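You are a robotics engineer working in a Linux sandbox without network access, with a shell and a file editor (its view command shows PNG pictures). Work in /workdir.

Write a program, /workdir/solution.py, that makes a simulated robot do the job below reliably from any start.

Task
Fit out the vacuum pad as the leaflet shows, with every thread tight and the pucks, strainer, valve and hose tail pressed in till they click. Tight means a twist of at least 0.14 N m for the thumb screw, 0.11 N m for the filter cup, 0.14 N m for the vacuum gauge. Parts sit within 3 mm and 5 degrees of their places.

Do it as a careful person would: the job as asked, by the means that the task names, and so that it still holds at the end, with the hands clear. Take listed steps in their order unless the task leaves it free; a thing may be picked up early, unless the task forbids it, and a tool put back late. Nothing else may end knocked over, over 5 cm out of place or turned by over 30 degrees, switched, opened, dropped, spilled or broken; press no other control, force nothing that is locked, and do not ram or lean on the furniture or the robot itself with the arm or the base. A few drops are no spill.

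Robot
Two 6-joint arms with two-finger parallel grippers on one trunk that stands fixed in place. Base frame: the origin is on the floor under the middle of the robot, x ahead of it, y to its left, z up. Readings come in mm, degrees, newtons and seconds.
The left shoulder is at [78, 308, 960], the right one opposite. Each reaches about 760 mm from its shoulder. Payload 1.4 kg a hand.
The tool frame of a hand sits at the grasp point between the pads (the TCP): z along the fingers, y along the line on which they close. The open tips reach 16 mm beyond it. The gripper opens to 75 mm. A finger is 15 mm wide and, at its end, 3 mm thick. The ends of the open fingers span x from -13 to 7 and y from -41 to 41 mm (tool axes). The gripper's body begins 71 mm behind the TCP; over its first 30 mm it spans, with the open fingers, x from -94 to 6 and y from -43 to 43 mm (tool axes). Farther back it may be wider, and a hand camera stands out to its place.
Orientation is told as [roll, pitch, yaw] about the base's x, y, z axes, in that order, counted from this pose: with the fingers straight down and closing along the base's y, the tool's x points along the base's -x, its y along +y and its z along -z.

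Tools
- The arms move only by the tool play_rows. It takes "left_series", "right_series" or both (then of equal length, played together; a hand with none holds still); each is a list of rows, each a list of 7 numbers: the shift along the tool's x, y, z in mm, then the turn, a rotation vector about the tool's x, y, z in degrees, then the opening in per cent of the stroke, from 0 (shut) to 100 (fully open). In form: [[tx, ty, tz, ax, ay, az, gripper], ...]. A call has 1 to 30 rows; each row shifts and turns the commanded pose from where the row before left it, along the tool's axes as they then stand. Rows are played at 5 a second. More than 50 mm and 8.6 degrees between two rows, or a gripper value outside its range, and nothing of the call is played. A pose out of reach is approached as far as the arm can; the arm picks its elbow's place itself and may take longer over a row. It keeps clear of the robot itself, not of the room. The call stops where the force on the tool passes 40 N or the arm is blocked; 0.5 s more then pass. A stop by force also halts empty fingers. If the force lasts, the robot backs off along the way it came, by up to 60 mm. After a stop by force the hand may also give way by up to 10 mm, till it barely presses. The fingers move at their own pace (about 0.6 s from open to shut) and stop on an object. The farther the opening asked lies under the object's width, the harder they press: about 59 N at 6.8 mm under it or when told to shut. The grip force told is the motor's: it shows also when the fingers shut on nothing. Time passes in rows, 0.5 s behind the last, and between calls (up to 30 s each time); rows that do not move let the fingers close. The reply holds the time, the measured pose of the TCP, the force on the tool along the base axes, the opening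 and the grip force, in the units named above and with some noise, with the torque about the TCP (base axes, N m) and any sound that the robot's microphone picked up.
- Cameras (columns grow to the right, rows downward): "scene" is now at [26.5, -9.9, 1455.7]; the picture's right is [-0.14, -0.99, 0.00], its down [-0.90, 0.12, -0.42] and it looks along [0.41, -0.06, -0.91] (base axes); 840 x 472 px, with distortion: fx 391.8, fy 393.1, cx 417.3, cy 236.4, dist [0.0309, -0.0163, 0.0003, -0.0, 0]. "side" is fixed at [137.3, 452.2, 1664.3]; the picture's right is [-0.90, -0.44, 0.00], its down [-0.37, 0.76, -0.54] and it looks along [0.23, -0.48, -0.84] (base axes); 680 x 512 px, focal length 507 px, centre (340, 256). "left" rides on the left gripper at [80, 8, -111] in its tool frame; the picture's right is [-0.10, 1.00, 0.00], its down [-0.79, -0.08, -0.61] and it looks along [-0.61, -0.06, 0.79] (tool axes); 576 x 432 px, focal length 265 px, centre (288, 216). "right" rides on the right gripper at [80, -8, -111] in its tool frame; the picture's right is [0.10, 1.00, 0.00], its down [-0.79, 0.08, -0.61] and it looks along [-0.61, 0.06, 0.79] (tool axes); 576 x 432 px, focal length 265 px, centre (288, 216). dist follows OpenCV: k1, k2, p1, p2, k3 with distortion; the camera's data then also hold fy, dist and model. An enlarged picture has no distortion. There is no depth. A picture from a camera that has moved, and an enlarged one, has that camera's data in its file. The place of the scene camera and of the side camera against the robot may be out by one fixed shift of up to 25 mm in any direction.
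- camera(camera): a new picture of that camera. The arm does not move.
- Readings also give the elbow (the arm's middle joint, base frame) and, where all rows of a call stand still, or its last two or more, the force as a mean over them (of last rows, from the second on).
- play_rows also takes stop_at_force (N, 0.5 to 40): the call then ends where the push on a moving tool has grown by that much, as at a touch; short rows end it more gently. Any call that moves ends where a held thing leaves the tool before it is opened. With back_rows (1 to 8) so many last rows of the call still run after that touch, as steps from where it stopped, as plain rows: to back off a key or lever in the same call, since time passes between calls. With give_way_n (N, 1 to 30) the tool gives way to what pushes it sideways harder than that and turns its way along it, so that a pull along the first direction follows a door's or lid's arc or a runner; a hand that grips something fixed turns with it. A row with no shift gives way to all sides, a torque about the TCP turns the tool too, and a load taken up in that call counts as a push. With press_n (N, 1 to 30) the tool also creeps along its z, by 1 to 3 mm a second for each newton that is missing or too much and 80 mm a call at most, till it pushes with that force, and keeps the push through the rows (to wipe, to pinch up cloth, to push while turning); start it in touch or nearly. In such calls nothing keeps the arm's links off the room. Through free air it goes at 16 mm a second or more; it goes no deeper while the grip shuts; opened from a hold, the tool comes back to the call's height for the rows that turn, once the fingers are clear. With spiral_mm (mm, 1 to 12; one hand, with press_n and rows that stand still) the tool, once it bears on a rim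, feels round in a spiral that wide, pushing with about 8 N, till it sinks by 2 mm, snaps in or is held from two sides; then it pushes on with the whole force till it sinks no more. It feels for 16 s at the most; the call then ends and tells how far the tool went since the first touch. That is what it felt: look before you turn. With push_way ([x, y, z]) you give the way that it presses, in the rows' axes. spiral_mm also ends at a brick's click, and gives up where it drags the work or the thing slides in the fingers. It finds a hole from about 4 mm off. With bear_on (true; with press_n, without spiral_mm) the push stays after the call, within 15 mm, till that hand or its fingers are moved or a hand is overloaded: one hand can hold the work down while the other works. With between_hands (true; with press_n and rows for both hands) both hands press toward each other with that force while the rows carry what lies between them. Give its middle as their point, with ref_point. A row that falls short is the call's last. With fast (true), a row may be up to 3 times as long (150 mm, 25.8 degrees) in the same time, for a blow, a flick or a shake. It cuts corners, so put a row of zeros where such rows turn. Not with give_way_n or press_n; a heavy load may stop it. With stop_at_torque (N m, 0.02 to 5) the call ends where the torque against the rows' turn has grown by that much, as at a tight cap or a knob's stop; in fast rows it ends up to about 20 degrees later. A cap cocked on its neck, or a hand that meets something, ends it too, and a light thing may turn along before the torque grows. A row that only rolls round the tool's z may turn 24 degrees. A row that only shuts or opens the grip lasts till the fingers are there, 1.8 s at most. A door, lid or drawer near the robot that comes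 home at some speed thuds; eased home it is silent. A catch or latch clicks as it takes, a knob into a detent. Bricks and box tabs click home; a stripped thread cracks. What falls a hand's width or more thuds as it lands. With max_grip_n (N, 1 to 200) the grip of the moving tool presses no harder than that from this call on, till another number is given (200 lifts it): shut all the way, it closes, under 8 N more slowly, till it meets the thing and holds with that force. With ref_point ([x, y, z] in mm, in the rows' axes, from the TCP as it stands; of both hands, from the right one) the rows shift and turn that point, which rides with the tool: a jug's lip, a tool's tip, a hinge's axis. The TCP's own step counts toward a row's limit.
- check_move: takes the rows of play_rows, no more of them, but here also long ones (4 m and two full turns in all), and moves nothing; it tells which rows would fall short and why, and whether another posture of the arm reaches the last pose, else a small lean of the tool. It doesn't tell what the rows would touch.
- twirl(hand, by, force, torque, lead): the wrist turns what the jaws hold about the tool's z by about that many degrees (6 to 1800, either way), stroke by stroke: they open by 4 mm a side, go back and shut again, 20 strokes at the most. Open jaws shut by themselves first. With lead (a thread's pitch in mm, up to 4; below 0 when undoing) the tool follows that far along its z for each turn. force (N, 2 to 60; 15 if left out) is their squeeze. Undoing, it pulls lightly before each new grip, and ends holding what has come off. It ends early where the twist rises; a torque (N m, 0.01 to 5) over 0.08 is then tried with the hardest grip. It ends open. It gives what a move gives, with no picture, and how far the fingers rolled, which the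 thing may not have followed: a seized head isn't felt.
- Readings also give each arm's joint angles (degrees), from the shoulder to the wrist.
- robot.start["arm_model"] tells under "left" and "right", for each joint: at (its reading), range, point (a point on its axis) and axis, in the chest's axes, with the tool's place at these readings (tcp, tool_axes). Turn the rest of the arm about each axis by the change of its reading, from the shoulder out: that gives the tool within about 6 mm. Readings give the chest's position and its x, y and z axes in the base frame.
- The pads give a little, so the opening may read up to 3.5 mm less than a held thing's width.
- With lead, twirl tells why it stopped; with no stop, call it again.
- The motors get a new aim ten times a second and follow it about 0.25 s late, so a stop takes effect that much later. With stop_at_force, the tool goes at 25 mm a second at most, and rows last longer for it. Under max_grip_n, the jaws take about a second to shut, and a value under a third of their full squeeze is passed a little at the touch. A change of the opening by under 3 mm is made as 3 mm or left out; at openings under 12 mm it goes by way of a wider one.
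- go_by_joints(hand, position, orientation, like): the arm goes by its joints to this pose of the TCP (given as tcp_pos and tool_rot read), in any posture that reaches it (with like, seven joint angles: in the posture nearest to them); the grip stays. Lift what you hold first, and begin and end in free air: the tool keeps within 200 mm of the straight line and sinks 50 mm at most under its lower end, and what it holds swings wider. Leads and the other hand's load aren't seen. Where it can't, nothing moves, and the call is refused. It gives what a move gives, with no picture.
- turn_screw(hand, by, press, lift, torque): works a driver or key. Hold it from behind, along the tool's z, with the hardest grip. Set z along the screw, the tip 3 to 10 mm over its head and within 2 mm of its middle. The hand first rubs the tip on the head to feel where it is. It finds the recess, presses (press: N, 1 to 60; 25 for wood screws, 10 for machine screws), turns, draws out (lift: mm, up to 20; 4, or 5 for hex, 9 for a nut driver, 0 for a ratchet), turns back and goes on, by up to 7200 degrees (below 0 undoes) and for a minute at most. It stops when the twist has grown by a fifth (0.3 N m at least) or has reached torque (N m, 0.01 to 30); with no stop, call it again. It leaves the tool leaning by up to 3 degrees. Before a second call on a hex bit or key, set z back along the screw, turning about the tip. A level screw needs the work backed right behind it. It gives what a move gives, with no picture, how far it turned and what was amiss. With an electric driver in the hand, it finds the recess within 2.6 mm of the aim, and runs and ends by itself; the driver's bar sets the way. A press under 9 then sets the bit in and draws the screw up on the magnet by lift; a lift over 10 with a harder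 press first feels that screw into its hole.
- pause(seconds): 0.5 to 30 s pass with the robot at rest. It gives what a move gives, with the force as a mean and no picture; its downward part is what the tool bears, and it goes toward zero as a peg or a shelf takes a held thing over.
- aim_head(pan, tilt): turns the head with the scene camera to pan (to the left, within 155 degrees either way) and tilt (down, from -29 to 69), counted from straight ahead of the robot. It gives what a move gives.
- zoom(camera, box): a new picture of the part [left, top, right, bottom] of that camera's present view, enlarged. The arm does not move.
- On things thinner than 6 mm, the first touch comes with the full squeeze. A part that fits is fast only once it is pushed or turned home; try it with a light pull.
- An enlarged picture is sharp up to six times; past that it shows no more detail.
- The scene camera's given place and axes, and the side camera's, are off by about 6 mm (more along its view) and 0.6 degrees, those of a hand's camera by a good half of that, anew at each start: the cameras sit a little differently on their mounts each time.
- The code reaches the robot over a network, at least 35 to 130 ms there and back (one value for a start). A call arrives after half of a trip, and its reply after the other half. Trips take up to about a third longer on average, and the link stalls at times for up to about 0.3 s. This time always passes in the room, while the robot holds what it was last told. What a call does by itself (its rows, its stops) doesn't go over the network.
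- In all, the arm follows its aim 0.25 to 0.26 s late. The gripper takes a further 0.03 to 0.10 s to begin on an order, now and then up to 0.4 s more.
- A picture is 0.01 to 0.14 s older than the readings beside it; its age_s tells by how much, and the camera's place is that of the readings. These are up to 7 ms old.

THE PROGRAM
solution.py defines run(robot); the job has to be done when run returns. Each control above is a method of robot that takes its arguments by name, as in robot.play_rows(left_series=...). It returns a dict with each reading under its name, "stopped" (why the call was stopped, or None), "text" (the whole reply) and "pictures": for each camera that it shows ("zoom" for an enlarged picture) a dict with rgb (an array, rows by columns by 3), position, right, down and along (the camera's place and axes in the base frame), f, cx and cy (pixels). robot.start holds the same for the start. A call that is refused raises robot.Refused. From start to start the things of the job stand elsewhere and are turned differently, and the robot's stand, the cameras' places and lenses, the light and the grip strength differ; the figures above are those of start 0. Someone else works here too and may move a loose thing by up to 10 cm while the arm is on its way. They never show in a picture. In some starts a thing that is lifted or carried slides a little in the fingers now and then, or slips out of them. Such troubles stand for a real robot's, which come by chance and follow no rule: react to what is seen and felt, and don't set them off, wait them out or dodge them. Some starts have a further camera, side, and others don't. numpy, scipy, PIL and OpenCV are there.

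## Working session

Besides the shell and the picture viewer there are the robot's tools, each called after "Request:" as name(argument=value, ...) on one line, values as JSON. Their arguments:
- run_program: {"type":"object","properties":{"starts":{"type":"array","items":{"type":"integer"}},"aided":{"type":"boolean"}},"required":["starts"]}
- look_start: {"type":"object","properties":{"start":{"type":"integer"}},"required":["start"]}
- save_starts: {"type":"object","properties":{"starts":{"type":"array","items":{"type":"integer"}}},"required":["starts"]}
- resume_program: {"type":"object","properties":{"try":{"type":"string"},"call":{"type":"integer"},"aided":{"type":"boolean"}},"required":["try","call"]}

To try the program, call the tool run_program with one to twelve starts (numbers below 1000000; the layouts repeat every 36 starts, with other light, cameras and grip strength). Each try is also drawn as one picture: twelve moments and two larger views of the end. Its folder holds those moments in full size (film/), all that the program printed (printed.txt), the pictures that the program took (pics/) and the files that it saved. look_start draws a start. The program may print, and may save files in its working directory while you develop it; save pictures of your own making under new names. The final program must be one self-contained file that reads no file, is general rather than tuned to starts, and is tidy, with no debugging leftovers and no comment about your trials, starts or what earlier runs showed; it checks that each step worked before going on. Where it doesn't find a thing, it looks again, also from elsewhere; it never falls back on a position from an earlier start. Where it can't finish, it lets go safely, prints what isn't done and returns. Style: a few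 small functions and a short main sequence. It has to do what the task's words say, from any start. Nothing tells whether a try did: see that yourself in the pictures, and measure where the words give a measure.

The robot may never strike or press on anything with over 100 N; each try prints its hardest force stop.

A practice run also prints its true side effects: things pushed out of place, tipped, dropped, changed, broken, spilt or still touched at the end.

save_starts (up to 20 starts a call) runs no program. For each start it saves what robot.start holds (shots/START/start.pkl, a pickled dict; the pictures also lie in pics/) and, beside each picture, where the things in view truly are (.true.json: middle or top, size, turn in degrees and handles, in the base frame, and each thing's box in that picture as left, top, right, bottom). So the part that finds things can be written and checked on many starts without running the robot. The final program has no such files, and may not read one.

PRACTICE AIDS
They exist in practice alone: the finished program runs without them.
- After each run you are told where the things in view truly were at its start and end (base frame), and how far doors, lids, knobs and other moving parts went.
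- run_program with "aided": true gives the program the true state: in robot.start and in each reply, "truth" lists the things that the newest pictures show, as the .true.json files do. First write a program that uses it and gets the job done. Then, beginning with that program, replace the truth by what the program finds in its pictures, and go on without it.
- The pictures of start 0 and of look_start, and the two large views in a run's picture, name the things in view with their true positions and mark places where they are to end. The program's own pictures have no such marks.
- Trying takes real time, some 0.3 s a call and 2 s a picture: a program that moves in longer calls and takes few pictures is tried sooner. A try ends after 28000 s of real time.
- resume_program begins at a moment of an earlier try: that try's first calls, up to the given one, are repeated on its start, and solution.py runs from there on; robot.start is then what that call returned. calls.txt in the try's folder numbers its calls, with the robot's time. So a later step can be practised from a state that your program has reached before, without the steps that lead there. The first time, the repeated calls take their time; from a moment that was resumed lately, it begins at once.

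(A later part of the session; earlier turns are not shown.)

```bash
cd /workdir; cat src/e_arm.py src/g_bench.py
```

```text
# ---------------------------------------------------------------- the arms

# joint offsets, displacement of the base, displacement of the camera, sag under gravity
ERROR_SIZES = np.array([3, 3, 3, 3, 3, 5] + [8, 8, 8, 0.8, 0.8, 0.8] + [3, 3, 4, 0.4, 0.4, 0.4] + [0.6] * 4)
LAGS = np.outer([-1, 1], [0.2, 0.7, 0.6, 0.42, 0.4, 0.42])  # degrees by which each joint trails, going down and going up
STIFFNESS = np.array([80, 80, 80, 10, 10, 10])  # N m per radian
FINGER_ENDS = np.array([[5.2, -39.05, 14], [5.2, 39.05, 14]])  # the middles of the open fingers' ends, in the tool's frame


class Link:
    """The robot, with its latest readings."""

    def __init__(self, robot):
        self.robot, self.reply = robot, robot.start
        self.clicked = False  # whether a part was heard to snap in, and not to pop out again

    def call(self, control, **arguments):
        try:
            reply = getattr(self.robot, control)(**arguments)
        except self.robot.Refused as refusal:
            raise Trouble(f"{control} was refused: {refusal}") from refusal
        if "left_tcp_pos" in reply:
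            self.reply = reply
            self.clicked = ("snap" in reply["text"] or self.clicked) and not re.search(r"\bpop\b", reply["text"])
            for line in reply["text"].split("\n"):  # DEBUG
                if "heard" in line: note("   <<", line)  # DEBUG
            if reply["stopped"]: note("STOPPED", control, reply["time"], reply["stopped"])  # DEBUG
        return reply

    def zoom(self, camera, middle, width, size):
        """An enlarged picture about a pixel, kept within a picture of that size."""
        extent = np.minimum(np.rint(width * size / size[0]), size)
        corner = np.rint(np.clip(middle - extent / 2, 0, size - extent))
        return self.call("zoom", camera=camera, box=[int(k) for k in (*corner, *(corner + extent))])["pictures"]["zoom"]


class Hand:
    """One arm, with a model of how its true pose differs from its readings."""

    def __init__(self, link, name):
        self.link, self.name, self.side = link, name, SIDES[name]
        self.white, self.opening = np.full(3, 200.0), 75.0
        self.lags = LAGS.copy()
        self.wanted = self.way = np.zeros(6)  # the joint angles that the last move was to end at, and their way there
        self.aim, self.parked = self.read_pose(), False
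        self.held = self.hold = self.width = None  # the thing in the fingers, its pose in the tool's frame, its width
        self.source = None  # the tool's pose as it took that thing
        self.setbacks = []  # the tool's poses at which the present step has failed
        s = self.side
        axes = np.array([[0.0973 * s, -0.7875, -0.6086], [0.9952, 0.0768 * s, 0.0597 * s], [0, -0.6116, 0.7912]])
        self.mount = pose([80.5, -8 * s, -111], Rotation.from_matrix(axes).as_matrix())
        self.lens = view_of(link.robot.start["pictures"][name], self.mount)
        self.forget()

    def forget(self):
        self.errors, self.sightings = np.zeros(len(ERROR_SIZES)), []
        self.lens.rgb[:] = 0  # the brightest that each pixel has been, so that only the fingers stay dark

    def reading(self, what):
        return self.link.reply[f"{self.name}_{what}"]

    def joints(self):
        return np.delete(self.reading("joint angles"), 2)

    def read_pose(self):
        axes = Rotation.from_euler("xyz", self.reading("tool_rot"), degrees=True).as_matrix()
        return pose(self.reading("tcp_pos"), axes @ DOWN)

    def truly(self, read, errors=None):
        """The true tool pose for a pose as read."""
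        errors = self.errors if errors is None else errors
        q = inverse(self.side, read)[0]
        upper, fore, hand = np.moveaxis(np.sin(np.radians(np.cumsum(q[..., 1:4], -1))), -1, 0)
        zero, (a, b, c, d) = 0 * upper, errors[18:]
        sag = np.stack([zero, a * (upper + 0.6 * fore), b * fore, c * hand, d * np.cos(np.radians(q[..., 4])), zero], -1)
        return self.base(errors) @ forward(self.side, q + errors[:6] + sag) @ inv(forward(self.side, q)) @ read

    def base(self, errors):
        return about([430, 0, 780], step(errors[6:12]))

    def as_read(self, true):
        read = true
        for _ in range(4):
            read = read @ inv(self.truly(read)) @ true
        return read

    def reach(self, true):
        """Joint readings for true tool poses, and their margin to the limits."""
        a, b = self.errors[18:20]
        return inverse(self.side, inv(self.base(self.errors)) @ true, self.errors[:6] + [0, 1.2 * a, b, 0, 0, 0])

    def pose(self):
        return self.truly(self.read_pose())

    def camera_mount(self, errors=None):
        return self.mount @ step((self.errors if errors is None else errors)[12:18])

    def learn(self, view, seen):
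        """Refit the error model, given a whole view with the fingers open and the camera's true pose for it."""
        self.sightings.append((self.read_pose(), seen))
        self.lens.rgb = np.maximum(self.lens.rgb, view.rgb)
        reads, cameras = (np.array(column) for column in zip(*self.sightings))
        ends = np.array([dark_peak(self.lens, pixel) for pixel in self.lens.project(FINGER_ENDS)])

        def misfit(x):
            errors = x * ERROR_SIZES
            mount = self.camera_mount(errors)
            apart = gap(self.truly(reads, errors) @ mount, cameras) / [0.6, 0.6, 0.5, 0.12, 0.12, 0.12]
            beside = (self.lens.project(carry(self.mount @ inv(mount), FINGER_ENDS)) - ends) / 0.2 * (len(reads) > 4)
            return np.concatenate([apart.ravel(), beside.ravel(), x])

        self.errors = least_squares(misfit, self.errors / ERROR_SIZES, loss="soft_l1", f_scale=2, max_nfev=15).x * ERROR_SIZES

    def fingers(self):
        return [Thing("finger", self.pose() @ pose(way * self.reading("grip_width") / 2 * Y), FINGERS[way]) for way in (1, -1)]

    def look(self, point=None, half=0):
        """A view from the hand's camera, enlarged to half mm around the point if one is given."""
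        C = self.pose() @ self.camera_mount()
        if point is None:
            picture = self.link.call("camera", camera=self.name)["pictures"][self.name]
        else:
            whole = View(self.lens.rgb, C, self.lens.focal, self.lens.centre)
            width = max(2 * half * whole.scale(point) * 1.4, whole.size[0] / 6)
            picture = self.link.zoom(self.name, whole.project(point), width, whole.size)
        view = view_of(picture, C)
        view.white = self.white
        return view

    def go(self, read):
        """Go to a pose (as read) by the joints, after which the commanded pose is known exactly."""
        angles = Rotation.from_matrix(read[:3, :3] @ DOWN).as_euler("xyz", degrees=True)
        reply = self.link.call("go_by_joints", hand=self.name, position=read[:3, 3].tolist(), orientation=angles.tolist(),
                               like=np.insert(inverse(self.side, read)[0], 2, 0).tolist())
        self.aim, self.parked = self.read_pose() if reply["stopped"] else read, False

    def play(self, aims, openings=None, **options):
        """Command these poses (as read) one after the other, splitting steps that are too long for a row."""
        rows = []
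        for aim, self.opening in zip(aims, [self.opening] * len(aims) if openings is None else openings):
            way = gap(self.aim, aim)
            count = int(max(norm(way[:3]) / 49, norm(way[3:]) / 8.5) / (3 if options.get("fast") else 1)) + 1
            for target in [self.aim @ step(way * (k + 1) / count) for k in range(count)]:
                row = gap(self.aim, target)
                rows.append([*row[:3].round(1), *row[3:].round(2), min(100, self.opening / 0.75)])  # as fine as the robot takes it
                self.aim, self.parked = self.aim @ step(np.array(rows[-1][:6])), False
        for start in range(0, len(rows), 30):
            reply = self.link.call("play_rows", **{f"{self.name}_series": np.array(rows[start:start + 30]).tolist()}, **options)
            if self.held:
                self.held.T = self.pose() @ self.hold
            if reply["stopped"] or "out of reach" in reply["text"]:
                note("SHORT", [line for line in reply["text"].split("\n") if "reach" in line], len(rows), [x.name for x in __import__("traceback").extract_stack()[-6:-1]])  # DEBUG
                self.aim = self.read_pose()
                raise Trouble(reply["stopped"]) if reply["stopped"] else OutOfReach(f"the {self.name} arm is at its limit")

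    def lead(self, poses, push=(0, 0, 0)):
        """Commands for true poses that lead each joint by its friction and by what it gives under the push (N)."""
        q = inverse(self.side, self.as_read(poses))[0]
        motion = np.diff(np.vstack([self.joints(), q]), axis=0)
        for k in range(1, len(q)):
            motion[k] += 0.6 * motion[k - 1]
        tips = forward(self.side, q[:, None] + np.vstack([np.zeros(6), np.eye(6) * 0.01]))[..., :3, 3]
        levers = (tips[:, 1:] - tips[:, :1]) / np.radians(0.01) / 1000
        weight = WEIGHTS.get(self.held.kind, 0) if self.held else 0
        way = np.clip(motion / 0.25, -1, 1)
        self.wanted, self.way = q[-1], way[-1]
        ahead = self.lags[0] + (self.lags[1] - self.lags[0]) * (1 + way) / 2
        ahead += np.degrees((levers * (push + weight * Z)[..., None, :]).sum(-1) / STIFFNESS)
        return forward(self.side, q + ahead)

    def follow(self, poses, push=(0, 0, 0), rest=1, **options):
        aims = self.lead(np.array(poses), push)
        self.play(np.concatenate([aims] + [aims[-1:]] * rest), **options)

    def line(self, target, pace=25, turning=7.5, **options):
        """Go straight to a true pose with at most pace mm and turning degrees to a row."""
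        here = self.pose()
        way = gap(here, target)
        count = int(max(norm(way[:3]) / pace, norm(way[3:]) / turning)) + 1
        shares = np.arange(1, count + 1)[:, None] / count
        self.follow(here @ pose(shares * way[:3]) @ turn(shares * way[3:]), **options)

    def adapt(self):
        """After a move through free air, correct the lags by what the joints have fallen short."""
        short = self.wanted - inverse(self.side, self.read_pose())[0]
        if abs(short).max() < 1.5:
            self.lags += 0.15 * short.clip(-0.6, 0.6) * (np.outer([-1, 1], self.way) > 0.9)
            self.lags = self.lags.clip(LAGS - 0.6, LAGS + 0.6)

    def settle(self, target, tolerance=1.5):
        """Come down on a true pose from just above it, and again if the joints' friction leaves the tool off it."""
        aim, blocked = target, 0
        for _ in range(4):
            self.line(hover(aim, 10), 12, rest=0)
            self.line(aim, 3)
            left = (target - self.pose())[:3, 3]
            note("  settle", left)  # DEBUG
            if left[2] < -3.5:
                blocked += 1
            else:
                self.adapt()
                aim = pose(0.4 * left) @ aim
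            if norm(left) < tolerance or blocked == 2:
                break

    def grip(self, opening, force=200):
        """Open or shut the fingers; returns how wide they then are."""
        self.play([self.aim], [opening], max_grip_n=force)
        return self.reading("grip_width")

    def travel(self, target, relief, opening=None):
        """Swing to a true pose along the joints, raised as far as the things on the way call for."""
        ends = inverse(self.side, np.array([self.read_pose(), self.as_read(target)]))[0]
        points = hand_skin(self.opening)
        if self.held:
            points = np.vstack([points, carry(self.hold, self.held.shape.skin)])

        def raised(shares, angles):
            q = ends[0] + np.outer(shares, ends[1] - ends[0])
            unfold = np.outer(np.clip(q[:, 2] / 100 - 0.9, 0, 0.6), [0, 0, -1, 1, 0, 0])
            return forward(self.side, np.clip(q + np.c_[angles] * (unfold + [0, -1, 0, 1, 0, 0]), LOWEST + 2, HIGHEST - 2))

        for angle in range(0, 40, 2):
            placed = carry(self.truly(raised(np.linspace(0, 1, 50), [angle])), points)
            if (placed[..., 2] - relief.under(placed)[..., -1]).min() > 10:
                break
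        across = int(2 + (abs(ends[1] - ends[0]) / [8, 8, 8, 13, 13, 15]).max())
        ramp = ease(np.arange(1, angle // 3 + 2) / (angle // 3 + 1)) * angle if angle else []
        shares = [0] * len(ramp) + [*ease(np.arange(1, across + 1) / across)] + [1] * len(ramp)
        angles = [*ramp] + [angle] * across + [angle - a for a in ramp]
        self.opening = self.opening if opening is None else opening
        try:
            self.follow(self.truly(raised(shares, angles)), fast=True)
        except OutOfReach:
            note("ASTRAY", ends, angle)  # DEBUG
            self.go(self.as_read(pose(60 * Z) @ target))
            self.line(target)
        before = self.read_pose()  # DEBUG
        self.go(self.aim)
        if norm(gap(before, self.read_pose())[:3]) > 2.5: note("anchor", self.name, gap(before, self.read_pose()))  # DEBUG
        if norm(gap(self.read_pose(), self.aim)[:3]) > 25:
            raise Trouble(f"the {self.name} arm did not get to its aim")
        self.adapt()

    def park(self, relief=None):
        """Move out of the head camera's view."""
        place = pose([150, -480 * self.side, 1000], DOWN)
        if not self.parked:
            if relief:
                self.travel(self.truly(place), relief)
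            else:
                self.go(place)
            self.parked = True


# ---------------------------------------------------------------- what the robot knows of the table

TABLE_EDGE = 200  # how far the table reaches from the middle of the boards toward the robot


class Bench:
    """The things on the table, in a frame that is tied to the head camera and levelled by the pad."""

    def __init__(self, robot):
        self.link, self.random = Link(robot), np.random.default_rng(0)
        self.hands = [Hand(self.link, name) for name in SIDES]
        self.pad, self.loose, self.fitted, self.doubted = None, [], [], []
        self.upset = False  # whether the table has to be surveyed anew
        self.failures = self.misses = 0  # how often the present step has failed, and how often by a missed grip

    def open(self, pan, tilt):
        """Find the pad, the boards, the leaflet and the parts with the head turned so."""
        for hand in self.hands:
            hand.park()
        self.link.call("aim_head", pan=pan, tilt=tilt)
        self.head = view_of(self.link.call("camera", camera="scene")["pictures"]["scene"])
        overview, view = self.photograph()
        levelling = about(view.eye, swing(self.pad.T[:3, 2], Z))
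        self.head.C = overview.C = view.C = levelling @ view.C
        self.pad.T = levelling @ self.pad.T
        self.table = self.pad.T[2, 3] - PAD_HEIGHT
        middle = self.pad.middle() * [1, 1, 0] + self.table * Z
        self.boards = [find_fixture(view, f"{name} board", middle - 285 * side * Y, [self.pad]) for name, side in SIDES.items()]
        self.homes = [board.T for board in self.boards]
        self.centre = np.mean(self.homes, 0)[:3, 3]
        self.leaflet = find_fixture(overview, "leaflet", self.centre + 185 * X, [self.pad])
        self.bounds = self.centre + [[40 - TABLE_EDGE, -520, -99], [300, 520, 99]]  # where a part is safe on the table
        self.view, self.overview = view, overview  # DEBUG
        self.find_parts(view)

    def things(self, *left_out):
        every = [self.pad, *self.boards, self.leaflet, *self.loose, *self.fitted]
        return [thing for thing in every if thing not in left_out and all(thing is not hand.held for hand in self.hands)]

    def relief(self, *left_out):
        return Relief(self.things(*left_out), self.table)

    def host(self, kind):
        return next(thing for thing in [self.pad, *self.fitted] if thing.kind == kind)

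    def move_work(self, move):
        """Move the pad with all that is fitted to it."""
        for thing in self.pad, *self.fitted:
            thing.T = move @ thing.T

    def photograph(self):
        """An overview and a sharp view of the table from the head camera; also finds the pad in them."""
        head = self.head

        def enlarged(pixel, width):
            return view_of(self.link.zoom("scene", np.array(pixel), width, head.size), head.C)

        overview = enlarged(head.centre, head.size[0])
        if self.pad is None:
            self.pad = Thing("pad", spot_pad(overview))
            self.corners = head.project(self.pad.middle() + list(itertools.product((-260, 400), (-560, 560), [-18])))
        low, high = np.maximum(self.corners.min(0), 0), np.minimum(self.corners.max(0), head.size)
        extent = head.size * head.focal / SHARP
        counts = np.ceil((high - low - 8) / (extent - 8)).astype(int)
        middles = itertools.product(*map(np.linspace, low + extent / 2, high - extent / 2, counts))
        view = stitch([enlarged(middle, extent[0]) for middle in middles], overview, SHARP)
        view.white = overview.white = plate_white(view, self.pad.T)
        if hasattr(self, "table"):
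            pad = follow_flat(view, self.pad, self.fitted)
        else:
            pad = refine(view, self.pad, (), 14, (0.5, 0.5, 2), 16, (10, 1))
            pad = refine(view, pad, (), 4, (0.2, 0.2, 0.5), 4, (10, 1))
        self.move_work(pad.T @ inv(self.pad.T))
        return overview, view

    def survey(self):
        """Bring the places of all things up to date with the head camera."""
        for hand in self.hands:
            hand.park(self.relief())
        _, view = self.photograph()
        for board in self.boards:
            board.T = follow_flat(view, board, [self.pad]).T
        ground, known, self.loose = [self.pad, *self.boards, *self.fitted], self.loose, []
        for thing in known:
            seen = locate(view, thing.kind, thing.T[None], 6, ground, (2, 2), 1, self.loose)
            if credit(seen, self.doubted) > PARTS[thing.kind].sure - 0.06:
                self.loose.append(thing if norm(seen.middle() - thing.middle()) < 4 else seen)
        self.find_parts(view)
        self.view = view  # DEBUG
        shot("survey", view, self.things(self.leaflet))  # DEBUG

    def find_parts(self, view, hidden=(), strictness=0):
        """Look in a view for the parts that are neither fitted nor known to lie somewhere."""
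        ground = [self.pad, *self.boards]
        relief = Relief(ground + self.fitted, self.table)
        points = view.on_level(np.mgrid[:view.size[0], :view.size[1]].T, self.table + 5) - self.centre
        free = (points[..., 0] > 5 - TABLE_EDGE) & (points[..., 0] < 330) & (abs(points[..., 1]) < 560)
        free &= ~cover(view, [self.leaflet, *hidden], 5) & (cv2.erode(view.rgb.max(2), np.ones((9, 9))) > 0)
        maps = clue_maps(view, view.scale(view.on_level(view.size / 2, self.table)))
        maps["whiter"] *= ~cover(view, [Thing("plate", self.pad.T)], 2)
        for kind, part in PARTS.items():
            for _ in range(part.count - sum(thing.kind == kind for thing in self.loose + self.fitted)):
                taken = self.loose + self.fitted
                clue = sum(maps[name] for name in part.clues) * (free & ~cover(view, taken, 2))
                thing = find_part(view, kind, clue, ground, relief, taken, self.doubted)
                if thing and thing.quality > strictness * part.sure:
                    self.loose.append(thing)
                    note("found", kind, thing.quality, thing.middle() - self.table * Z, angle_between(thing.T[:3, 2], Z))  # DEBUG

    def scout(self, kind):
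        """Look for a part all over the table with the hands' cameras."""
        self.loose = [thing for thing in self.loose if thing.kind != kind or thing.quality > PARTS[kind].sure]
        for y, x in itertools.product((-420, -220, 0, 220, 420), (-110, 100)):
            if any(thing.kind == kind for thing in self.loose):
                return
            point = self.centre + [x, y, 10]
            hand = self.nearest_hand(point)
            self.find_parts(self.visit(hand, point, 100), hand.fingers(), 1)
        raise Trouble(f"no {kind} is to be seen")

    def spots(self, relief, keep_out=0):
        """A few free, level places within easy reach, at least keep_out to the side of the pad's middle."""
        grid = np.mgrid[self.centre[0] - TABLE_EDGE + 60:560:20, -560:561:20, :1].reshape(3, -1).T
        disc = np.vstack([radius * SPINS[:, :3, 0] for radius in (0, 12, 24, 36)])
        heights = relief.under(grid[:, None] + disc)
        grid[:, 2] = heights[:, 0, 0]
        level = (heights[..., -1].max(1) - heights[..., 0].min(1) < 2) & (grid[:, 2] < self.table + PAD_HEIGHT + 2)
        grid = grid[level & (abs(grid[:, 1] - self.pad.middle()[1]) >= keep_out) & (abs(grid[:, 1] - self.centre[1]) < 520)]
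        chosen = []
        for aim in itertools.product((330, 430), (-430, -280, -130, 130, 280, 430), [0]):
            chosen += [norm((grid - aim)[:, :2], axis=1).argmin()] if len(grid) else []
        return grid[np.unique(chosen).astype(int)]

    def route(self, kind, goal, *left_out, keep_out=0):
        relief = self.relief(*left_out)
        return Route(self.hands, kind, goal, relief, self.spots(relief, keep_out))

    def nearest_hand(self, point):
        return min(self.hands, key=lambda hand: norm(point - arm_base(hand.side)))

    def outlooks(self, hand, point, distances, lean, relief):
        """Some tool poses from which the hand's camera sees the point."""
        random, n = self.random, 6000
        leans = turn(random.uniform(-lean, lean, (n, 3)) * [1, 1, 0]) @ turn(Z, random.uniform(-180, 180, n))
        ahead = carry(hand.mount, random.uniform(*distances, (n, 1)) * unit(np.array([0, -0.3, 1])))
        poses = pose(point) @ leans @ pose(axes=DOWN) @ pose(-ahead)
        poses = poses[hand.reach(poses)[1] > 8][:800]
        return poses[relief.room(pose([10, 0, -25]) @ poses, hand_skin(75)) == len(Relief.MARGINS)]

    def tour(self, hand, point, count, relief):
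        """Outlooks on a point that are as unlike each other as may be, in a handy order."""
        poses = self.outlooks(hand, point, (190, 270), 32, relief)
        if len(poses) < count:
            return poses
        q = hand.reach(poses)[0] * [2, 1, 1, 1, 1.5, 0.6]
        chosen = [abs(hand.reach(poses)[0] - hand.joints()).max(1).argmin()]
        while len(chosen) < count:
            chosen.append(np.min([norm(q - q[k], axis=1) for k in chosen], 0).argmax())
        for k in range(1, count):
            chosen[k:] = sorted(chosen[k:], key=lambda other: abs(q[other] - q[chosen[k - 1]]).max())
        return poses[chosen]

    def calibrate(self, hand, board):
        """Learn the arm's errors from its camera's views of the pad and of the board on its side."""
        relief = Relief(self.things(), self.table + 85)
        for _ in range(3):
            hand.forget()
            misses = []
            for fixture, count in (self.pad, 8), (board, 3):
                for target in self.tour(hand, fixture.middle() + 15 * Z, count, relief):
                    hand.travel(target, relief)
                    view, seen = hand.look(), Thing(fixture.kind, fixture.T)
                    if len(hand.sightings) < 4:
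                        view.white = plate_white(view, self.pad.T)
                        seen = search(view, seen, hand.fingers(), 55)
                    seen = refine(view, seen, hand.fingers(), 18, 3, 8, (10, 10))
                    misses.append(norm(seen.middle() - fixture.middle()))
                    if seen.quality > 0.6 and (len(hand.sightings) < 4 or misses[-1] < 12):
                        hand.learn(view, fixture.T @ inv(seen.T) @ view.C)
                        if fixture is self.pad:
                            hand.white = 350 * unit(plate_white(view, seen.T))
            note("calibrated", hand.name, np.array(misses), len(hand.sightings), hand.errors[12:18], (hand.lens.project(carry(hand.mount @ inv(hand.camera_mount()), FINGER_ENDS)) - [dark_peak(hand.lens, p) for p in hand.lens.project(FINGER_ENDS)]).ravel())  # DEBUG
            if len(hand.sightings) > 6 and np.median(misses[4:]) < 5:
                return hand.park(relief)
        raise Trouble(f"the {hand.name} hand's camera does not make out the pad")

    def use(self, hand):
        """Get the other arm out of the way."""
        for other in self.hands:
            if other is not hand and not other.parked:
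                other.park(self.relief())

    def visit(self, hand, point, radius):
        """A close view of what lies within a radius of a point, from as steeply above as the hand can get."""
        relief = self.relief()
        poses = self.outlooks(hand, point, 150 + radius + np.array([0, 40]), 55, relief)
        if not len(poses):
            raise Trouble(f"the place is out of the {hand.name} hand's sight")
        slant = angle_between((poses @ hand.mount)[:, :3, 3] - point, Z)
        way = abs(hand.reach(poses)[0] - hand.joints()).max(1) / (6 + 30 * self.failures)
        self.use(hand)
        hand.travel(poses[(abs(slant - 30).clip(4) + way).argmin()], relief, 60)
        return hand.look(point, radius + 28)

    def around(self, hand, thing):
        """What may hide a thing from the hand's camera."""
        near = [other for other in self.things(thing, self.leaflet)
                if norm(other.middle() - thing.middle()) < other.shape.radius + thing.shape.radius + 15]
        return hand.fingers() + near

    def confirm(self, thing, seen):
        """Take over the pose in which a loose part was seen, or give the part up as lost."""
        note(" seen", thing.kind, seen.quality, seen.shown / seen.shape.radius, seen.middle() - thing.middle(), angle_between(seen.T[:3, 2], Z))  # DEBUG
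        fitted = any(other.kind == seen.kind and norm(other.middle() - seen.middle()) < 8 for other in self.fitted)
        if fitted or not convincing(seen, min(0.02 * self.failures, 0.1)):
            self.loose.remove(thing)
            self.doubted.append(thing)
            raise Trouble(f"the {thing.kind} is not where it was")
        twins = seen.T @ turn(X, [0, 90] if "strip" in thing.kind else [0])
        thing.T, thing.quality = max(twins, key=lambda T: abs(T[:3, 2] @ thing.T[:3, 2])), seen.quality

    def inspect(self, hand, thing):
        """Make out from close by how a loose part lies."""
        view = self.visit(hand, thing.middle(), thing.shape.radius)
        seen = recognise(view, thing, self.around(hand, thing), self.relief(thing))
        shot("inspect", view, [seen], thing=thing, others=self.around(hand, thing), head=self.view)  # DEBUG
        self.confirm(thing, seen)

    def sight_held(self, hand, view):
        """Correct where the held part sits in the fingers, between which it may have turned or slid."""
        held, tool = hand.held, hand.pose()

        def located(pitches, play):
            poses = tool @ about(12 * Z, turn(Y, pitches)) @ hand.hold
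            return locate(view, held.kind, poses, 4, hand.fingers(), (1.5, 0.4, 1.5, 0.05, play, 0.2), 2, axes=tool[:3, :3])

        kept, turned = located([0], 0.6), located([0, 5, -5, 10, -10, 17, -17, 25, -25, 34, -34, 44, -44], 5)
        doubt = 0.07 if held.kind in ("puck", "strainer") else 0.04  # a flat disc hardly shows its tilt
        seen = turned if turned.quality > kept.quality + doubt + norm(gap(kept.T, turned.T)[3:]) / 700 else kept
        note(" held", seen.quality, gap(hand.hold, inv(tool) @ seen.T))  # DEBUG
        if seen.quality > 0.4:
            held.T, hand.hold = seen.T, inv(tool) @ seen.T

    def sight_work(self, hand, kind, point, half=80):
        """A view of a point of the work, in which its pad or manifold and any held part are located again."""
        view, host = hand.look(point, half), self.host(kind)
        others = hand.fingers() + [thing for thing in (*self.fitted, hand.held) if thing and thing is not host]
        for radius, least in (10, 0.55), (30, 0.62), (5, 0.45):
            seen = refine(view, host, others, radius, (0, 0, radius / 12), 0, (3, 3, 1.5, 0.3, 0.3, 0.7))
            note(" work", kind, seen.quality, gap(host.T, seen.T))  # DEBUG
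            if seen.quality > least:
                self.move_work(seen.T @ inv(host.T))
                break
        else:
            shot("lost work", view, [seen], others=others)  # DEBUG
            if not self.failures:
                raise Trouble(f"the {kind} is not where it was")
        if hand.held:
            self.sight_held(hand, view)
            shot("aim", view, [host, hand.held], others=others)  # DEBUG
        return view
```

```bash
cd /workdir; grep -nE "=====|TROUBLE|STOPPED|SHORT|ASTRAY|stands|measure|#[0-9]+" runs/058_start28/log.txt | sed -n '95,260p' | cut -c1-150; cat sh.py
```

```text
479:   #67 measure
488:stands strainer [-1.2]
489:===== 8 long strip 1172.8
491:   #68 inspect
494:   #69 hover
504:   #70 aim
511:   #71 aim
524:measure long strip 0.79 [ 0.3 -0.   0.6  0.   0.3 -0.1]
525:   #72 measure
539:stands long strip [1.4 0.3 1. ]
540:===== 9 long strip 1267.8
542:   #73 inspect
545:   #74 hover
555:   #75 aim
560:   #76 aim
573:measure long strip 0.76 [ 0.6  0.2  0.9 -0.  -0.  -0. ]
574:   #77 measure
588:stands long strip [ 0.6 -0.5  0.4]
589:===== 10 short strip 1356.1
591:   #78 inspect
594:   #79 hover
604:   #80 aim
611:   #81 aim
625:measure short strip 0.76 [ 0.7  1.   0.3 -0.1  0.2  0.1]
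626:   #82 measure
643:stands short strip [-0.1 -0.7  0.1]
644:===== 11 short strip 1456.3
647:   #83 inspect
650:   #84 hover
660:   #85 aim
666:   #86 aim
684:measure short strip 0.86 [ 0.1  0.8 -0.  -0.1 -0.6  0. ]
685:   #87 measure
701:stands short strip [2.1 0.5 2.1]
702:===== review 1557.9
705:measure long strip 0.79 [-1.1  0.6  0.9  0.2 -0.2 -0.1]
706:   #88 measure
711:measure long strip 0.73 [-0.6 -0.6  0.4 -0.1  0.  -0.2]
712:   #89 measure
728:stands long strip [1.3 0.  1.1]
730:measure short strip 0.84 [ 0.5 -0.3  0.1 -0.1  0.5 -0.3]
731:   #90 measure
733:measure short strip 0.82 [ 0.7  1.1 -0.4  0.2 -0.4 -0.1]
734:   #91 measure
735:===== 12 fence 1624.0
738:   #92 inspect
741:   #93 hover
752:   #94 aim
756:   #95 aim
764:measure fence 0.77 [ 2.4 -2.8  0.9  0.3 -0.3  0.3]
765:   #96 measure
786:stands fence [-0.3 -0.6]
787:===== 13 cartridge 1708.3
790:   #97 inspect
793:   #98 hover
805:   #99 aim
809:   #100 aim
815:measure cartridge 0.8 [ 0.2 -0.7 -0.1 -0.4 -0.1  0. ]
816:   #101 measure
825:stands cartridge [1.1]
826:===== 14 cup 1774.6
829:   #102 inspect
832:   #103 hover
842:   #104 aim
846:   #105 aim
857:measure cup 0.63 [ 0.4 -0.4  5.6  0.2 -0.   0. ]
858:   #106 measure
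860:measure cup 0.64 [ 0.3 -0.5  5.8  0.2 -0.  -0. ]
861:   #107 measure
874:measure cup 0.64 [ 0.6 -0.3  1.3  0.3 -0.3  0. ]
875:   #108 measure
876:===== 15 gauge 1916.3
878:   #109 inspect
881:   #110 hover
895:   #111 aim
901:   #112 aim
916:measure gauge 0.65 [-0.1  0.   3.9 -0.  -0.1 -0. ]
917:   #113 measure
919:measure gauge 0.63 [ 0.1 -0.5  3.6 -0.5  0.   0. ]
920:   #114 measure
933:measure gauge 0.61 [ 0.3 -0.2  0.3 -0.3 -0.1 -0. ]
934:   #115 measure
935:===== 16 hose tail 2074.3
937:   #116 inspect
940:   #117 hover
951:   #118 aim
957:   #119 aim
965:measure hose tail 0.65 [-0.5 -0.3  1.2  0.3 -0.  -0. ]
966:   #120 measure
978:stands hose tail [0.8]
979:===== 17 valve 2134.1
981:   #121 inspect
984:   #122 hover
995:   #123 aim
1000:   #124 lost work
1001:TROUBLE the manifold is not where it was 2159.8
1007:   #125 survey
1010:   #126 inspect
1013:   #127 hover
1025:   #128 aim
1031:   #129 aim
1039:measure valve 0.77 [-0.6 -0.2  1.4  0.1  0.3  0. ]
1040:   #130 measure
1051:stands valve [-0.5]
1052:===== review 2249.3
1054:measure long strip 0.81 [-0.6  0.2  0.6  0.5 -0.4  0.2]
1055:   #131 measure
1058:measure long strip 0.23 [ 3.7  3.2 -0.5 -0.2  0.   0.6]
1059:   #132 measure
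1063:measure long strip 0.27 [ -1.6   4.1   1.5 -21.    0.    0.1]
1064:   #133 measure
1067:measure short strip 0.31 [-1.5  4.5  0.3 -0.  -0.2  0.7]
1068:   #134 measure
1070:measure short strip 0.34 [ 3.7  4.9  0.3 -0.1 -0.1 -0.3]
1071:   #135 measure
1073:measure short strip 0.18 [ 1.6 -1.1  0.7  0.1 -0.2  0.1]
1074:   #136 measure
1076:measure short strip 0.17 [ 4.5 -0.9  0.8  0.1 -0.2  0. ]
1077:   #137 measure
1079:measure fence 0.73 [ 0.6  0.1  0.2 -0.3 -0.  -0.1]
1080:   #138 measure
1081:===== 9 long strip 2295.1
1085:   #139 survey
1087:   #140 inspect
1090:   #141 hover
1100:   #142 inspect
1102:TROUBLE the long strip is not where it was 2368.1
1104:   #143 survey
1106:   #144 inspect
1108:TROUBLE the long strip is not where it was 2394.4
1110:   #145 survey
1112:   #146 inspect
1114:TROUBLE the long strip is not where it was 2421.9
1116:   #147 survey
1120:TROUBLE no long strip is to be seen 2499.4
1122:   #148 survey
1124:   #149 inspect
1126:TROUBLE the long strip is not where it was 2522.2
1128:   #150 survey
1130:TROUBLE no long strip is to be seen 2591.6
1132:   #151 survey
1134:   #152 inspect
1137:TROUBLE there is no way to take the long strip 2614.3
1140:   #153 survey
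1143:TROUBLE no long strip is to be seen 2693.6
1145:   #154 survey
1147:   #155 inspect
1150:TROUBLE there is no way to take the long strip 2715.9
1152:   #156 survey
1154:TROUBLE no long strip is to be seen 2794.6
1156:   #157 survey
import sys,glob,cv2,numpy as np
sys.path.insert(0,'/workdir/dev')
from ex import *
# sh.py size run: n n nc run: n ...  (nc: crop on the last thing)
size=int(sys.argv[1]); ims=[]; lab=[]
for a in sys.argv[2:]:
    if a.endswith(':'): run=sorted(glob.glob(f'/workdir/runs/*{a[:-1]}'))[-1]; continue
    f=glob.glob(run+'/sh/%03d_*.jpg'%int(a.rstrip('c')))[0]
    if a.endswith('c'):
        v,th,o,_=load_shot(f[:-3]+'pkl'); im=overlay(v,th,o,crop=(th[-1].middle(),th[-1].shape.radius+8),up=size)
    else:
        im=cv2.imread(f)[...,::-1]; k=size/max(im.shape[:2]); im=cv2.resize(im,None,fx=k,fy=k,interpolation=cv2.INTER_AREA)
    ims.append(im); lab.append(run.split('start')[-1]+'/'+os.path.basename(f)[:-4])
sheet(ims,max(1,1900//size),labels=lab)
```

```bash
cd /workdir; python3 sh.py 380 058_start28: 92 94 96 97 99 101 102 104 108 109 111 115 116 118 120 121 123 124 125 128; sed -n 735,1052p runs/058_start28/log.txt | grep -vE "settle|stir|stroke" | cut -c1-170 | head -230
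```

```text
===== 12 fence 1624.0
anchor left [-0.1  3.9  0.2 -0.4 -0.  -0. ]
 rest/free 0.82 0.82 0.74 [ 0.  -0.1 -0.2]
   #92 inspect
 seen fence 0.82 6.59 [  9.4   4.9 -11.3] 0.41
take fence left 6.76 2.67 tilt 20.31 16 32
   #93 hover
 seen fence 0.77 5.53 [-0.3  0.2  0.2] 0.23
 grip 15.1 [ 0.7 -0.1 -0.7 -0.1  0.1  0. ]
 lifted 7.48 [-0.4, 0.4, -1.5]
 held 0.8 [ 0.5 -0.3  0.1 -0.  -0.1  0. ]
arrive fence 4.33 tilt 19.86
 work pad 0.57 [ 1.5  0.2  0.4  0.1 -0.1  0.2]
 held 0.71 [-0.2  0.1  0.2 -0.   0.3  0. ]
   #94 aim
  dry [ 0.1  1.3 13.7  0.2 -0.2 -0.1]
 work pad 0.58 [ 0.  -0.  -0.4 -0.1  0.1  0. ]
 held 0.68 [-0.3  0.2  0.4  0.   0.4 -0. ]
   #95 aim
  peck [0. 0.] [ 0.4  0.2 -5.7] 0.4
  sank [ 0.8  0.2  3.9  0.1 -0.3 -0.1] -0.3
  down [ 1.6  1.   0.3  0.1 -0.5 -0.2] 1.5
 work pad 0.53 [-2.9 -4.   0.4  0.3  0.  -0.4]
 work pad 0.53 [-2.9 -4.   0.4  0.3  0.1 -0.4]
 work pad 0.55 [-2.8 -1.1  0.3 -0.   0.  -0.2]
measure fence 0.77 [ 2.4 -2.8  0.9  0.3 -0.3  0.3]
   #96 measure
 work pad 0.5 [ 3.3  3.3 -0.4 -0.1  0.   0.2]
 work pad 0.5 [ 3.3  3.1 -0.4 -0.   0.   0.3]
 work pad 0.5 [ 3.3  3.3 -0.4 -0.1  0.   0.2]
  poke 4.0 [0.4, -0.6, 2.5] [0.3 0.6 0.4]
  poke 8.0 [0.9, -1.0, 6.9] [-0.3  1.1 -0.8]
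  poke 12.0 [-0.7, 1.2, 10.4] [-0.7  1.7 -2.1]
  poke 16.0 [-0.1, 0.2, 16.9] [-2.1  1.3 -3.1]
  poke 20.0 [-1.5, 0.7, 21.1] [-3.2  1.8 -4.7]
  poke 4 [-0.3, -0.8, 7.2] [-0.1 -0.4 -0.3]
  poke 4.0 [-0.5, 0.2, 3.7] [0.3 0.  0.2]
  poke 8.0 [2.2, -1.0, 8.3] [ 0.6  1.5 -1.2]
  poke 12.0 [-1.3, 1.2, 10.8] [-1.4  1.7 -3. ]
  poke 16.0 [-1.0, 0.0, 15.5] [-2.6  1.7 -4.3]
  poke 20.0 [-1.1, 1.3, 18.9] [-2.4  3.2 -5.7]
  poke 4 [-1.8, 1.4, 6.4] [ 0.5  0.8 -0.6]
stands fence [-0.3 -0.6]
===== 13 cartridge 1708.3
anchor left [ 1.7 -1.1  1.7  0.3  0.2  0. ]
 rest/free 0.82 0.82 2.02 [ 0.3 -0.   0.1]
   #97 inspect
 seen cartridge 0.82 10.38 [-1.1 -0.4 -0. ] 0.06
take cartridge right 2.5 2.14 tilt 0.06 18.0 34.0
   #98 hover
 seen cartridge 0.84 10.37 [-0.7  0.3 -0. ] 0.18
 grip 17.0 [-0.2  0.3  1.  -0.3 -0.  -0. ]
 lifted 10.3 [-1.2, 0.4, -1.0]
 held 0.73 [-0.   0.8  0.1  0.  -0.   0. ]
arrive cartridge 0.36 tilt 0.11
 work manifold 0.71 [-4.3 -1.  -0.8  0.1 -0.   0.1]
 held 0.39 [-0.   0.   0.2  0.  -0.   0. ]
   #99 aim
  dry [-0.6 -0.6 13.1  0.   0.1 -0.2]
 work manifold 0.71 [ 0.  -0.3  0.1  0.1 -0.1 -0. ]
 held 0.41 [ 0.   0.1  0.1  0.  -0.   0. ]
   #100 aim
  peck [0. 0.] [ 0.1  0.  -6.8] 0.5
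  sank [ 0.   0.1  1.9  0.  -0.1  0.1] 0.3
  down [ 0.5 -1.1  0.1 -0.3 -0.4  0. ] -0.5
 work manifold 0.73 [ 0.6 -0.8  0.   0.1 -0.1 -0.1]
measure cartridge 0.8 [ 0.2 -0.7 -0.1 -0.4 -0.1  0. ]
   #101 measure
 work manifold 0.79 [-1.4  1.2 -0.1 -0.1  0.2  0.1]
  poke 4.0 [0.9, 0.5, 4.9] [0.8 0.3 1.3]
  poke 8.0 [1.5, 1.1, 8.7] [0.4 0.6 0.6]
  poke 12.0 [2.4, 1.0, 11.8] [0.  1.1 0.2]
  poke 16.0 [0.4, 0.0, 15.4] [ 0.2  0.6 -0.5]
  poke 20.0 [-0.7, 1.1, 18.7] [ 0.2  0.2 -1.4]
  poke 4 [-1.4, -0.1, 5.5] [0.7 0.  1.1]
stands cartridge [1.1]
===== 14 cup 1774.6
anchor right [-0.7 -0.5  2.9 -0.   0.  -0.1]
 rest/free 0.7 0.7 0.82 [-0.5 -0.1  0.8]
   #102 inspect
 seen cup 0.7 24.34 [ 0.4 -4.   0. ] 0.29
take cup right 2.87 2.51 tilt 0.29 36.0 52.0
   #103 hover
 seen cup 0.74 25.22 [0.2 1.4 0.1] 0.66
 grip 35.4 [ 0.5  0.3 -0.  -0.2 -0.   0. ]
 lifted 8.91 [0.1, 0.2, -0.9]
 held 0.65 [-1.9  2.3 -0.2  0.   0.  -0. ]
arrive cup 0.37 tilt 0.09
 work manifold 0.72 [ 1.1 -0.1 -0.  -0.   0.1  0. ]
 held 0.55 [ 0.4  0.2  0.   0.1  0.  -0. ]
   #104 aim
  dry [-0.5  0.  33.5 -0.1  0.1 -0.2]
 work manifold 0.71 [-0.3  0.  -0.1 -0.   0.1  0. ]
 held 0.58 [-0.  -0.   0.1  0.   0.   0. ]
   #105 aim
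  peck [0. 0.] [ 0.3  0.1 -6. ] 0.4
  sank [ 0.2 -0.3 20.4 -0.   0.   0. ] 1.0
  down [-0.6  0.5  3.4  0.1 -0.1  0.1] 3.0
 work manifold 0.65 [-0.3 -0.1  0.2 -0.   0.1 -0.1]
measure cup 0.63 [ 0.4 -0.4  5.6  0.2 -0.   0. ]
   #106 measure
 work manifold 0.57 [-0.1  1.1 -0.5  0.   0.1  0.1]
measure cup 0.64 [ 0.3 -0.5  5.8  0.2 -0.  -0. ]
   #107 measure
   << heard: thud
 work manifold 0.64 [-0.1 -1.8 -0.2  0.1  0.1 -0.3]
measure cup 0.64 [ 0.6 -0.3  1.3  0.3 -0.3  0. ]
   #108 measure
===== 15 gauge 1916.3
 rest/free 0.59 0.59 1.14 [-0.1 -0.2  0.1]
   #109 inspect
 seen gauge 0.59 18.05 [-2.2 -2.4  4.6] 0.71
take gauge right 7.38 3.63 tilt 29.65 42.0 58.0
   #110 hover
 seen gauge 0.69 15.38 [ 0.2  0.1 -0.1] 0.86
 grip 40.5 [-0.6  0.3 -0.4  0.1 -0.3  0.1]
 lifted 8.02 [-0.4, 0.5, -2.6]
 held 0.64 [ 0.5  0.2 -0.3  0.  -0.2  0. ]
arrive gauge 3.79 tilt 29.73
 work manifold 0.49 [ 1.6 -0.4  1.1 -0.1 -0.1 -0.1]
 work manifold 0.5 [ 2.2 -0.4  1.1 -0.1 -0.  -0. ]
 work manifold 0.49 [ 1.6 -0.5  1.  -0.1 -0.1 -0.1]
 held 0.6 [ 0.4  0.1 -0.3 -0.   0.1  0. ]
   #111 aim
  dry [-2.7 -1.1 10.2 -0.3  0.6  0. ]
 work manifold 0.49 [ 0.1 -0.6  0.3 -0.  -0.1  0. ]
 work manifold 0.49 [ 0.1 -0.6  0.3 -0.  -0.1  0. ]
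 work manifold 0.49 [ 0.1 -0.6  0.3 -0.1 -0.1  0. ]
 held 0.57 [-0.5 -0.1  0.6  0.1 -0.4 -0. ]
   #112 aim
  peck [0. 0.] [-0.2  0.8  0.5] 6.4
  peck [-0.4  0.4] [0.1 1.9 0.7] 7.1
  peck [ 0.1 -0.8] [ 0.4 -0.8 -5.1] 4.4
  sank [ 0.1 -0.4  3.5 -0.2  0.2 -0. ] 6.3
  down [-0.5  0.2  3.6 -0.1  0.4  0. ] 5.4
 work manifold 0.48 [ 1.1 -0.3  0.1  0.  -0.  -0.1]
 work manifold 0.47 [ 1.1 -0.3  0.2  0.  -0.   0. ]
 work manifold 0.48 [ 1.  -0.3  0.1  0.  -0.  -0.1]
measure gauge 0.65 [-0.1  0.   3.9 -0.  -0.1 -0. ]
   #113 measure
 work manifold 0.69 [-2.4  2.7 -0.1 -0.  -0.   0.4]
measure gauge 0.63 [ 0.1 -0.5  3.6 -0.5  0.   0. ]
   #114 measure
 work manifold 0.65 [ 0.7 -2.   0.6 -0.  -0.  -0.4]
measure gauge 0.61 [ 0.3 -0.2  0.3 -0.3 -0.1 -0. ]
   #115 measure
===== 16 hose tail 2074.3
 rest/free 0.71 0.72 2.93 [ 1.4 -2.2  5.4]
   #116 inspect
 seen hose tail 0.71 6.42 [-3.5 -1.4 -0.1] 0.05
take hose tail right 3.46 3.08 tilt 0.05 8.4 24.4
   #117 hover
 seen hose tail 0.73 6.38 [1.7 1.  0. ] 0.18
 grip 7.8 [ 0.9  0.6  0.6 -0.3  0.1  0.1]
 lifted 12.73 [-0.7, 0.6, -0.5]
 held 0.69 [ 0.1  0.1 -0.   0.  -0.  -0. ]
arrive hose tail 0.38 tilt 0.32
 work manifold 0.54 [-0.4  0.4 -1.3  0.1 -0.   0.1]
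 work manifold 0.55 [-0.4  0.5 -1.1  0.  -0.   0.3]
 work manifold 0.54 [-0.4  0.4 -1.3  0.1 -0.   0.1]
 held 0.62 [-0.   0.3  0.  -0.   0.  -0. ]
   #118 aim
  dry [-0.7 -0.2 13.4 -0.2  0.2 -0.1]
 work manifold 0.54 [ 0.3 -0.2 -0.3  0.   0.  -0.1]
 work manifold 0.54 [ 0.3 -0.2 -0.3  0.   0.  -0.1]
 work manifold 0.54 [ 0.3 -0.2 -0.3  0.   0.  -0.1]
 held 0.59 [-0.  -0.1  0.1 -0.   0.   0. ]
   #119 aim
  peck [0. 0.] [-1.  -0.2 -5.8] 0.3
  sank [-0.6 -0.   1.6 -0.   0.  -0. ] 3.0
  down [-1.2  0.8  1.4  0.1  0.1  0.1] 3.4
 work manifold 0.51 [-0.7  0.4  0.1  0.   0.   0.1]
 work manifold 0.52 [-0.8  0.4  0.2  0.   0.1  0.2]
 work manifold 0.51 [-0.7  0.4  0.2  0.   0.   0.1]
measure hose tail 0.65 [-0.5 -0.3  1.2  0.3 -0.  -0. ]
   #120 measure
 work manifold 0.49 [ 0.4 -0.8 -0.4  0.1  0.  -0.3]
 work manifold 0.5 [ 0.4 -0.8 -0.4  0.1  0.  -0.3]
 work manifold 0.49 [ 0.4 -0.8 -0.4  0.1  0.  -0.3]
  poke 4.12 [-0.6, 1.5, 4.6] [-0.7 -0.4  2. ]
  poke 8.25 [-0.9, 0.2, 7.4] [-1.4 -0.6  1.3]
  poke 12.38 [-0.7, 0.3, 11.2] [-1.4 -1.6  0.8]
  poke 16.5 [-1.1, -0.3, 15.1] [-2.1 -1.1  0.2]
   << heard: snap
  poke 20.62 [0.3, -0.2, 18.8] [-1.6 -1.2 -1.4]
  poke 4 [0.8, 0.0, 5.3] [-0.7 -0.9  0.8]
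stands hose tail [0.8]
===== 17 valve 2134.1
 rest/free 0.82 0.83 0.62 [ 0.1 -0.2 -0.4]
   #121 inspect
 seen valve 0.82 7.38 [ 1.3 -3.6 -4.7] 0.12
take valve right 2.42 1.91 tilt 0.12 20.0 36.0
   #122 hover
 seen valve 0.8 7.31 [-0.5  2.4  0.1] 0.64
 grip 18.6 [ 1.  -0.3 -0.1 -0.1 -0.2  0.1]
 lifted 13.25 [0.8, 0.4, -1.5]
 held 0.8 [-0.1 -0.7  0.  -0.   0.   0. ]
arrive valve 0.51 tilt 0.17
 work manifold 0.46 [ 0.9  0.4  0.2  0.  -0.   0.4]
 work manifold 0.47 [ 0.9  0.4  0.2  0.  -0.   0.3]
 work manifold 0.46 [0.9 0.4 0.2 0.  0.  0.2]
 held 0.71 [-0.1 -0.1  0.  -0.1  0.   0. ]
   #123 aim
  dry [ 0.5 -0.7 15.4  0.2  0.  -0.1]
 work manifold 0.44 [-0.4  0.1  0.3  0.   0.   0.1]
 work manifold 0.39 [ 0.2 28.4 -0.1  0.   0.  -2.1]
 work manifold 0.45 [-0.4  0.1  0.3  0.   0.   0. ]
   #124 lost work
TROUBLE the manifold is not where it was 2159.8
 lifted 10.08 [-0.4, -1.1, -0.7]
set down 65.26 [ 439.6 -280.3  804.5] tilt 0.34 0.0
found valve 0.83 [ 443.9 -280.8   31.5] 0.48
   #125 survey
anchor right [-3.  -0.7  1.2 -0.1 -0.   0.1]
 rest/free 0.8 0.8 1.25 [-0.7 -0.9  1.3]
   #126 inspect
 seen valve 0.8 7.8 [-6.   4.6  5.6] 0.19
take valve right 2.55 1.79 tilt 10.0 20.0 36.0
   #127 hover
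 seen valve 0.81 7.76 [ 0.8 -2.3  0.1] 0.66
 grip 18.6 [-0.3  0.2  1.3 -0.1  0.1 -0.1]
 lifted 12.69 [-0.5, -0.2, -1.2]
 held 0.74 [ 1. -0. -0. -0.  0.  0.]
arrive valve 0.76 tilt 9.7
 work manifold 0.51 [-0.6 -1.1  0.6 -0.1  0.   0.1]
 work manifold 0.52 [-0.7 -1.   0.6 -0.1 -0.   0.1]
 work manifold 0.51 [-0.6 -1.   0.5 -0.  -0.  -0. ]
 held 0.74 [-0.1  0.1  0.3 -0.   0.   0. ]
   #128 aim
  dry [ 1.1  1.3 16.7  0.1 -0.2 -0.1]
```

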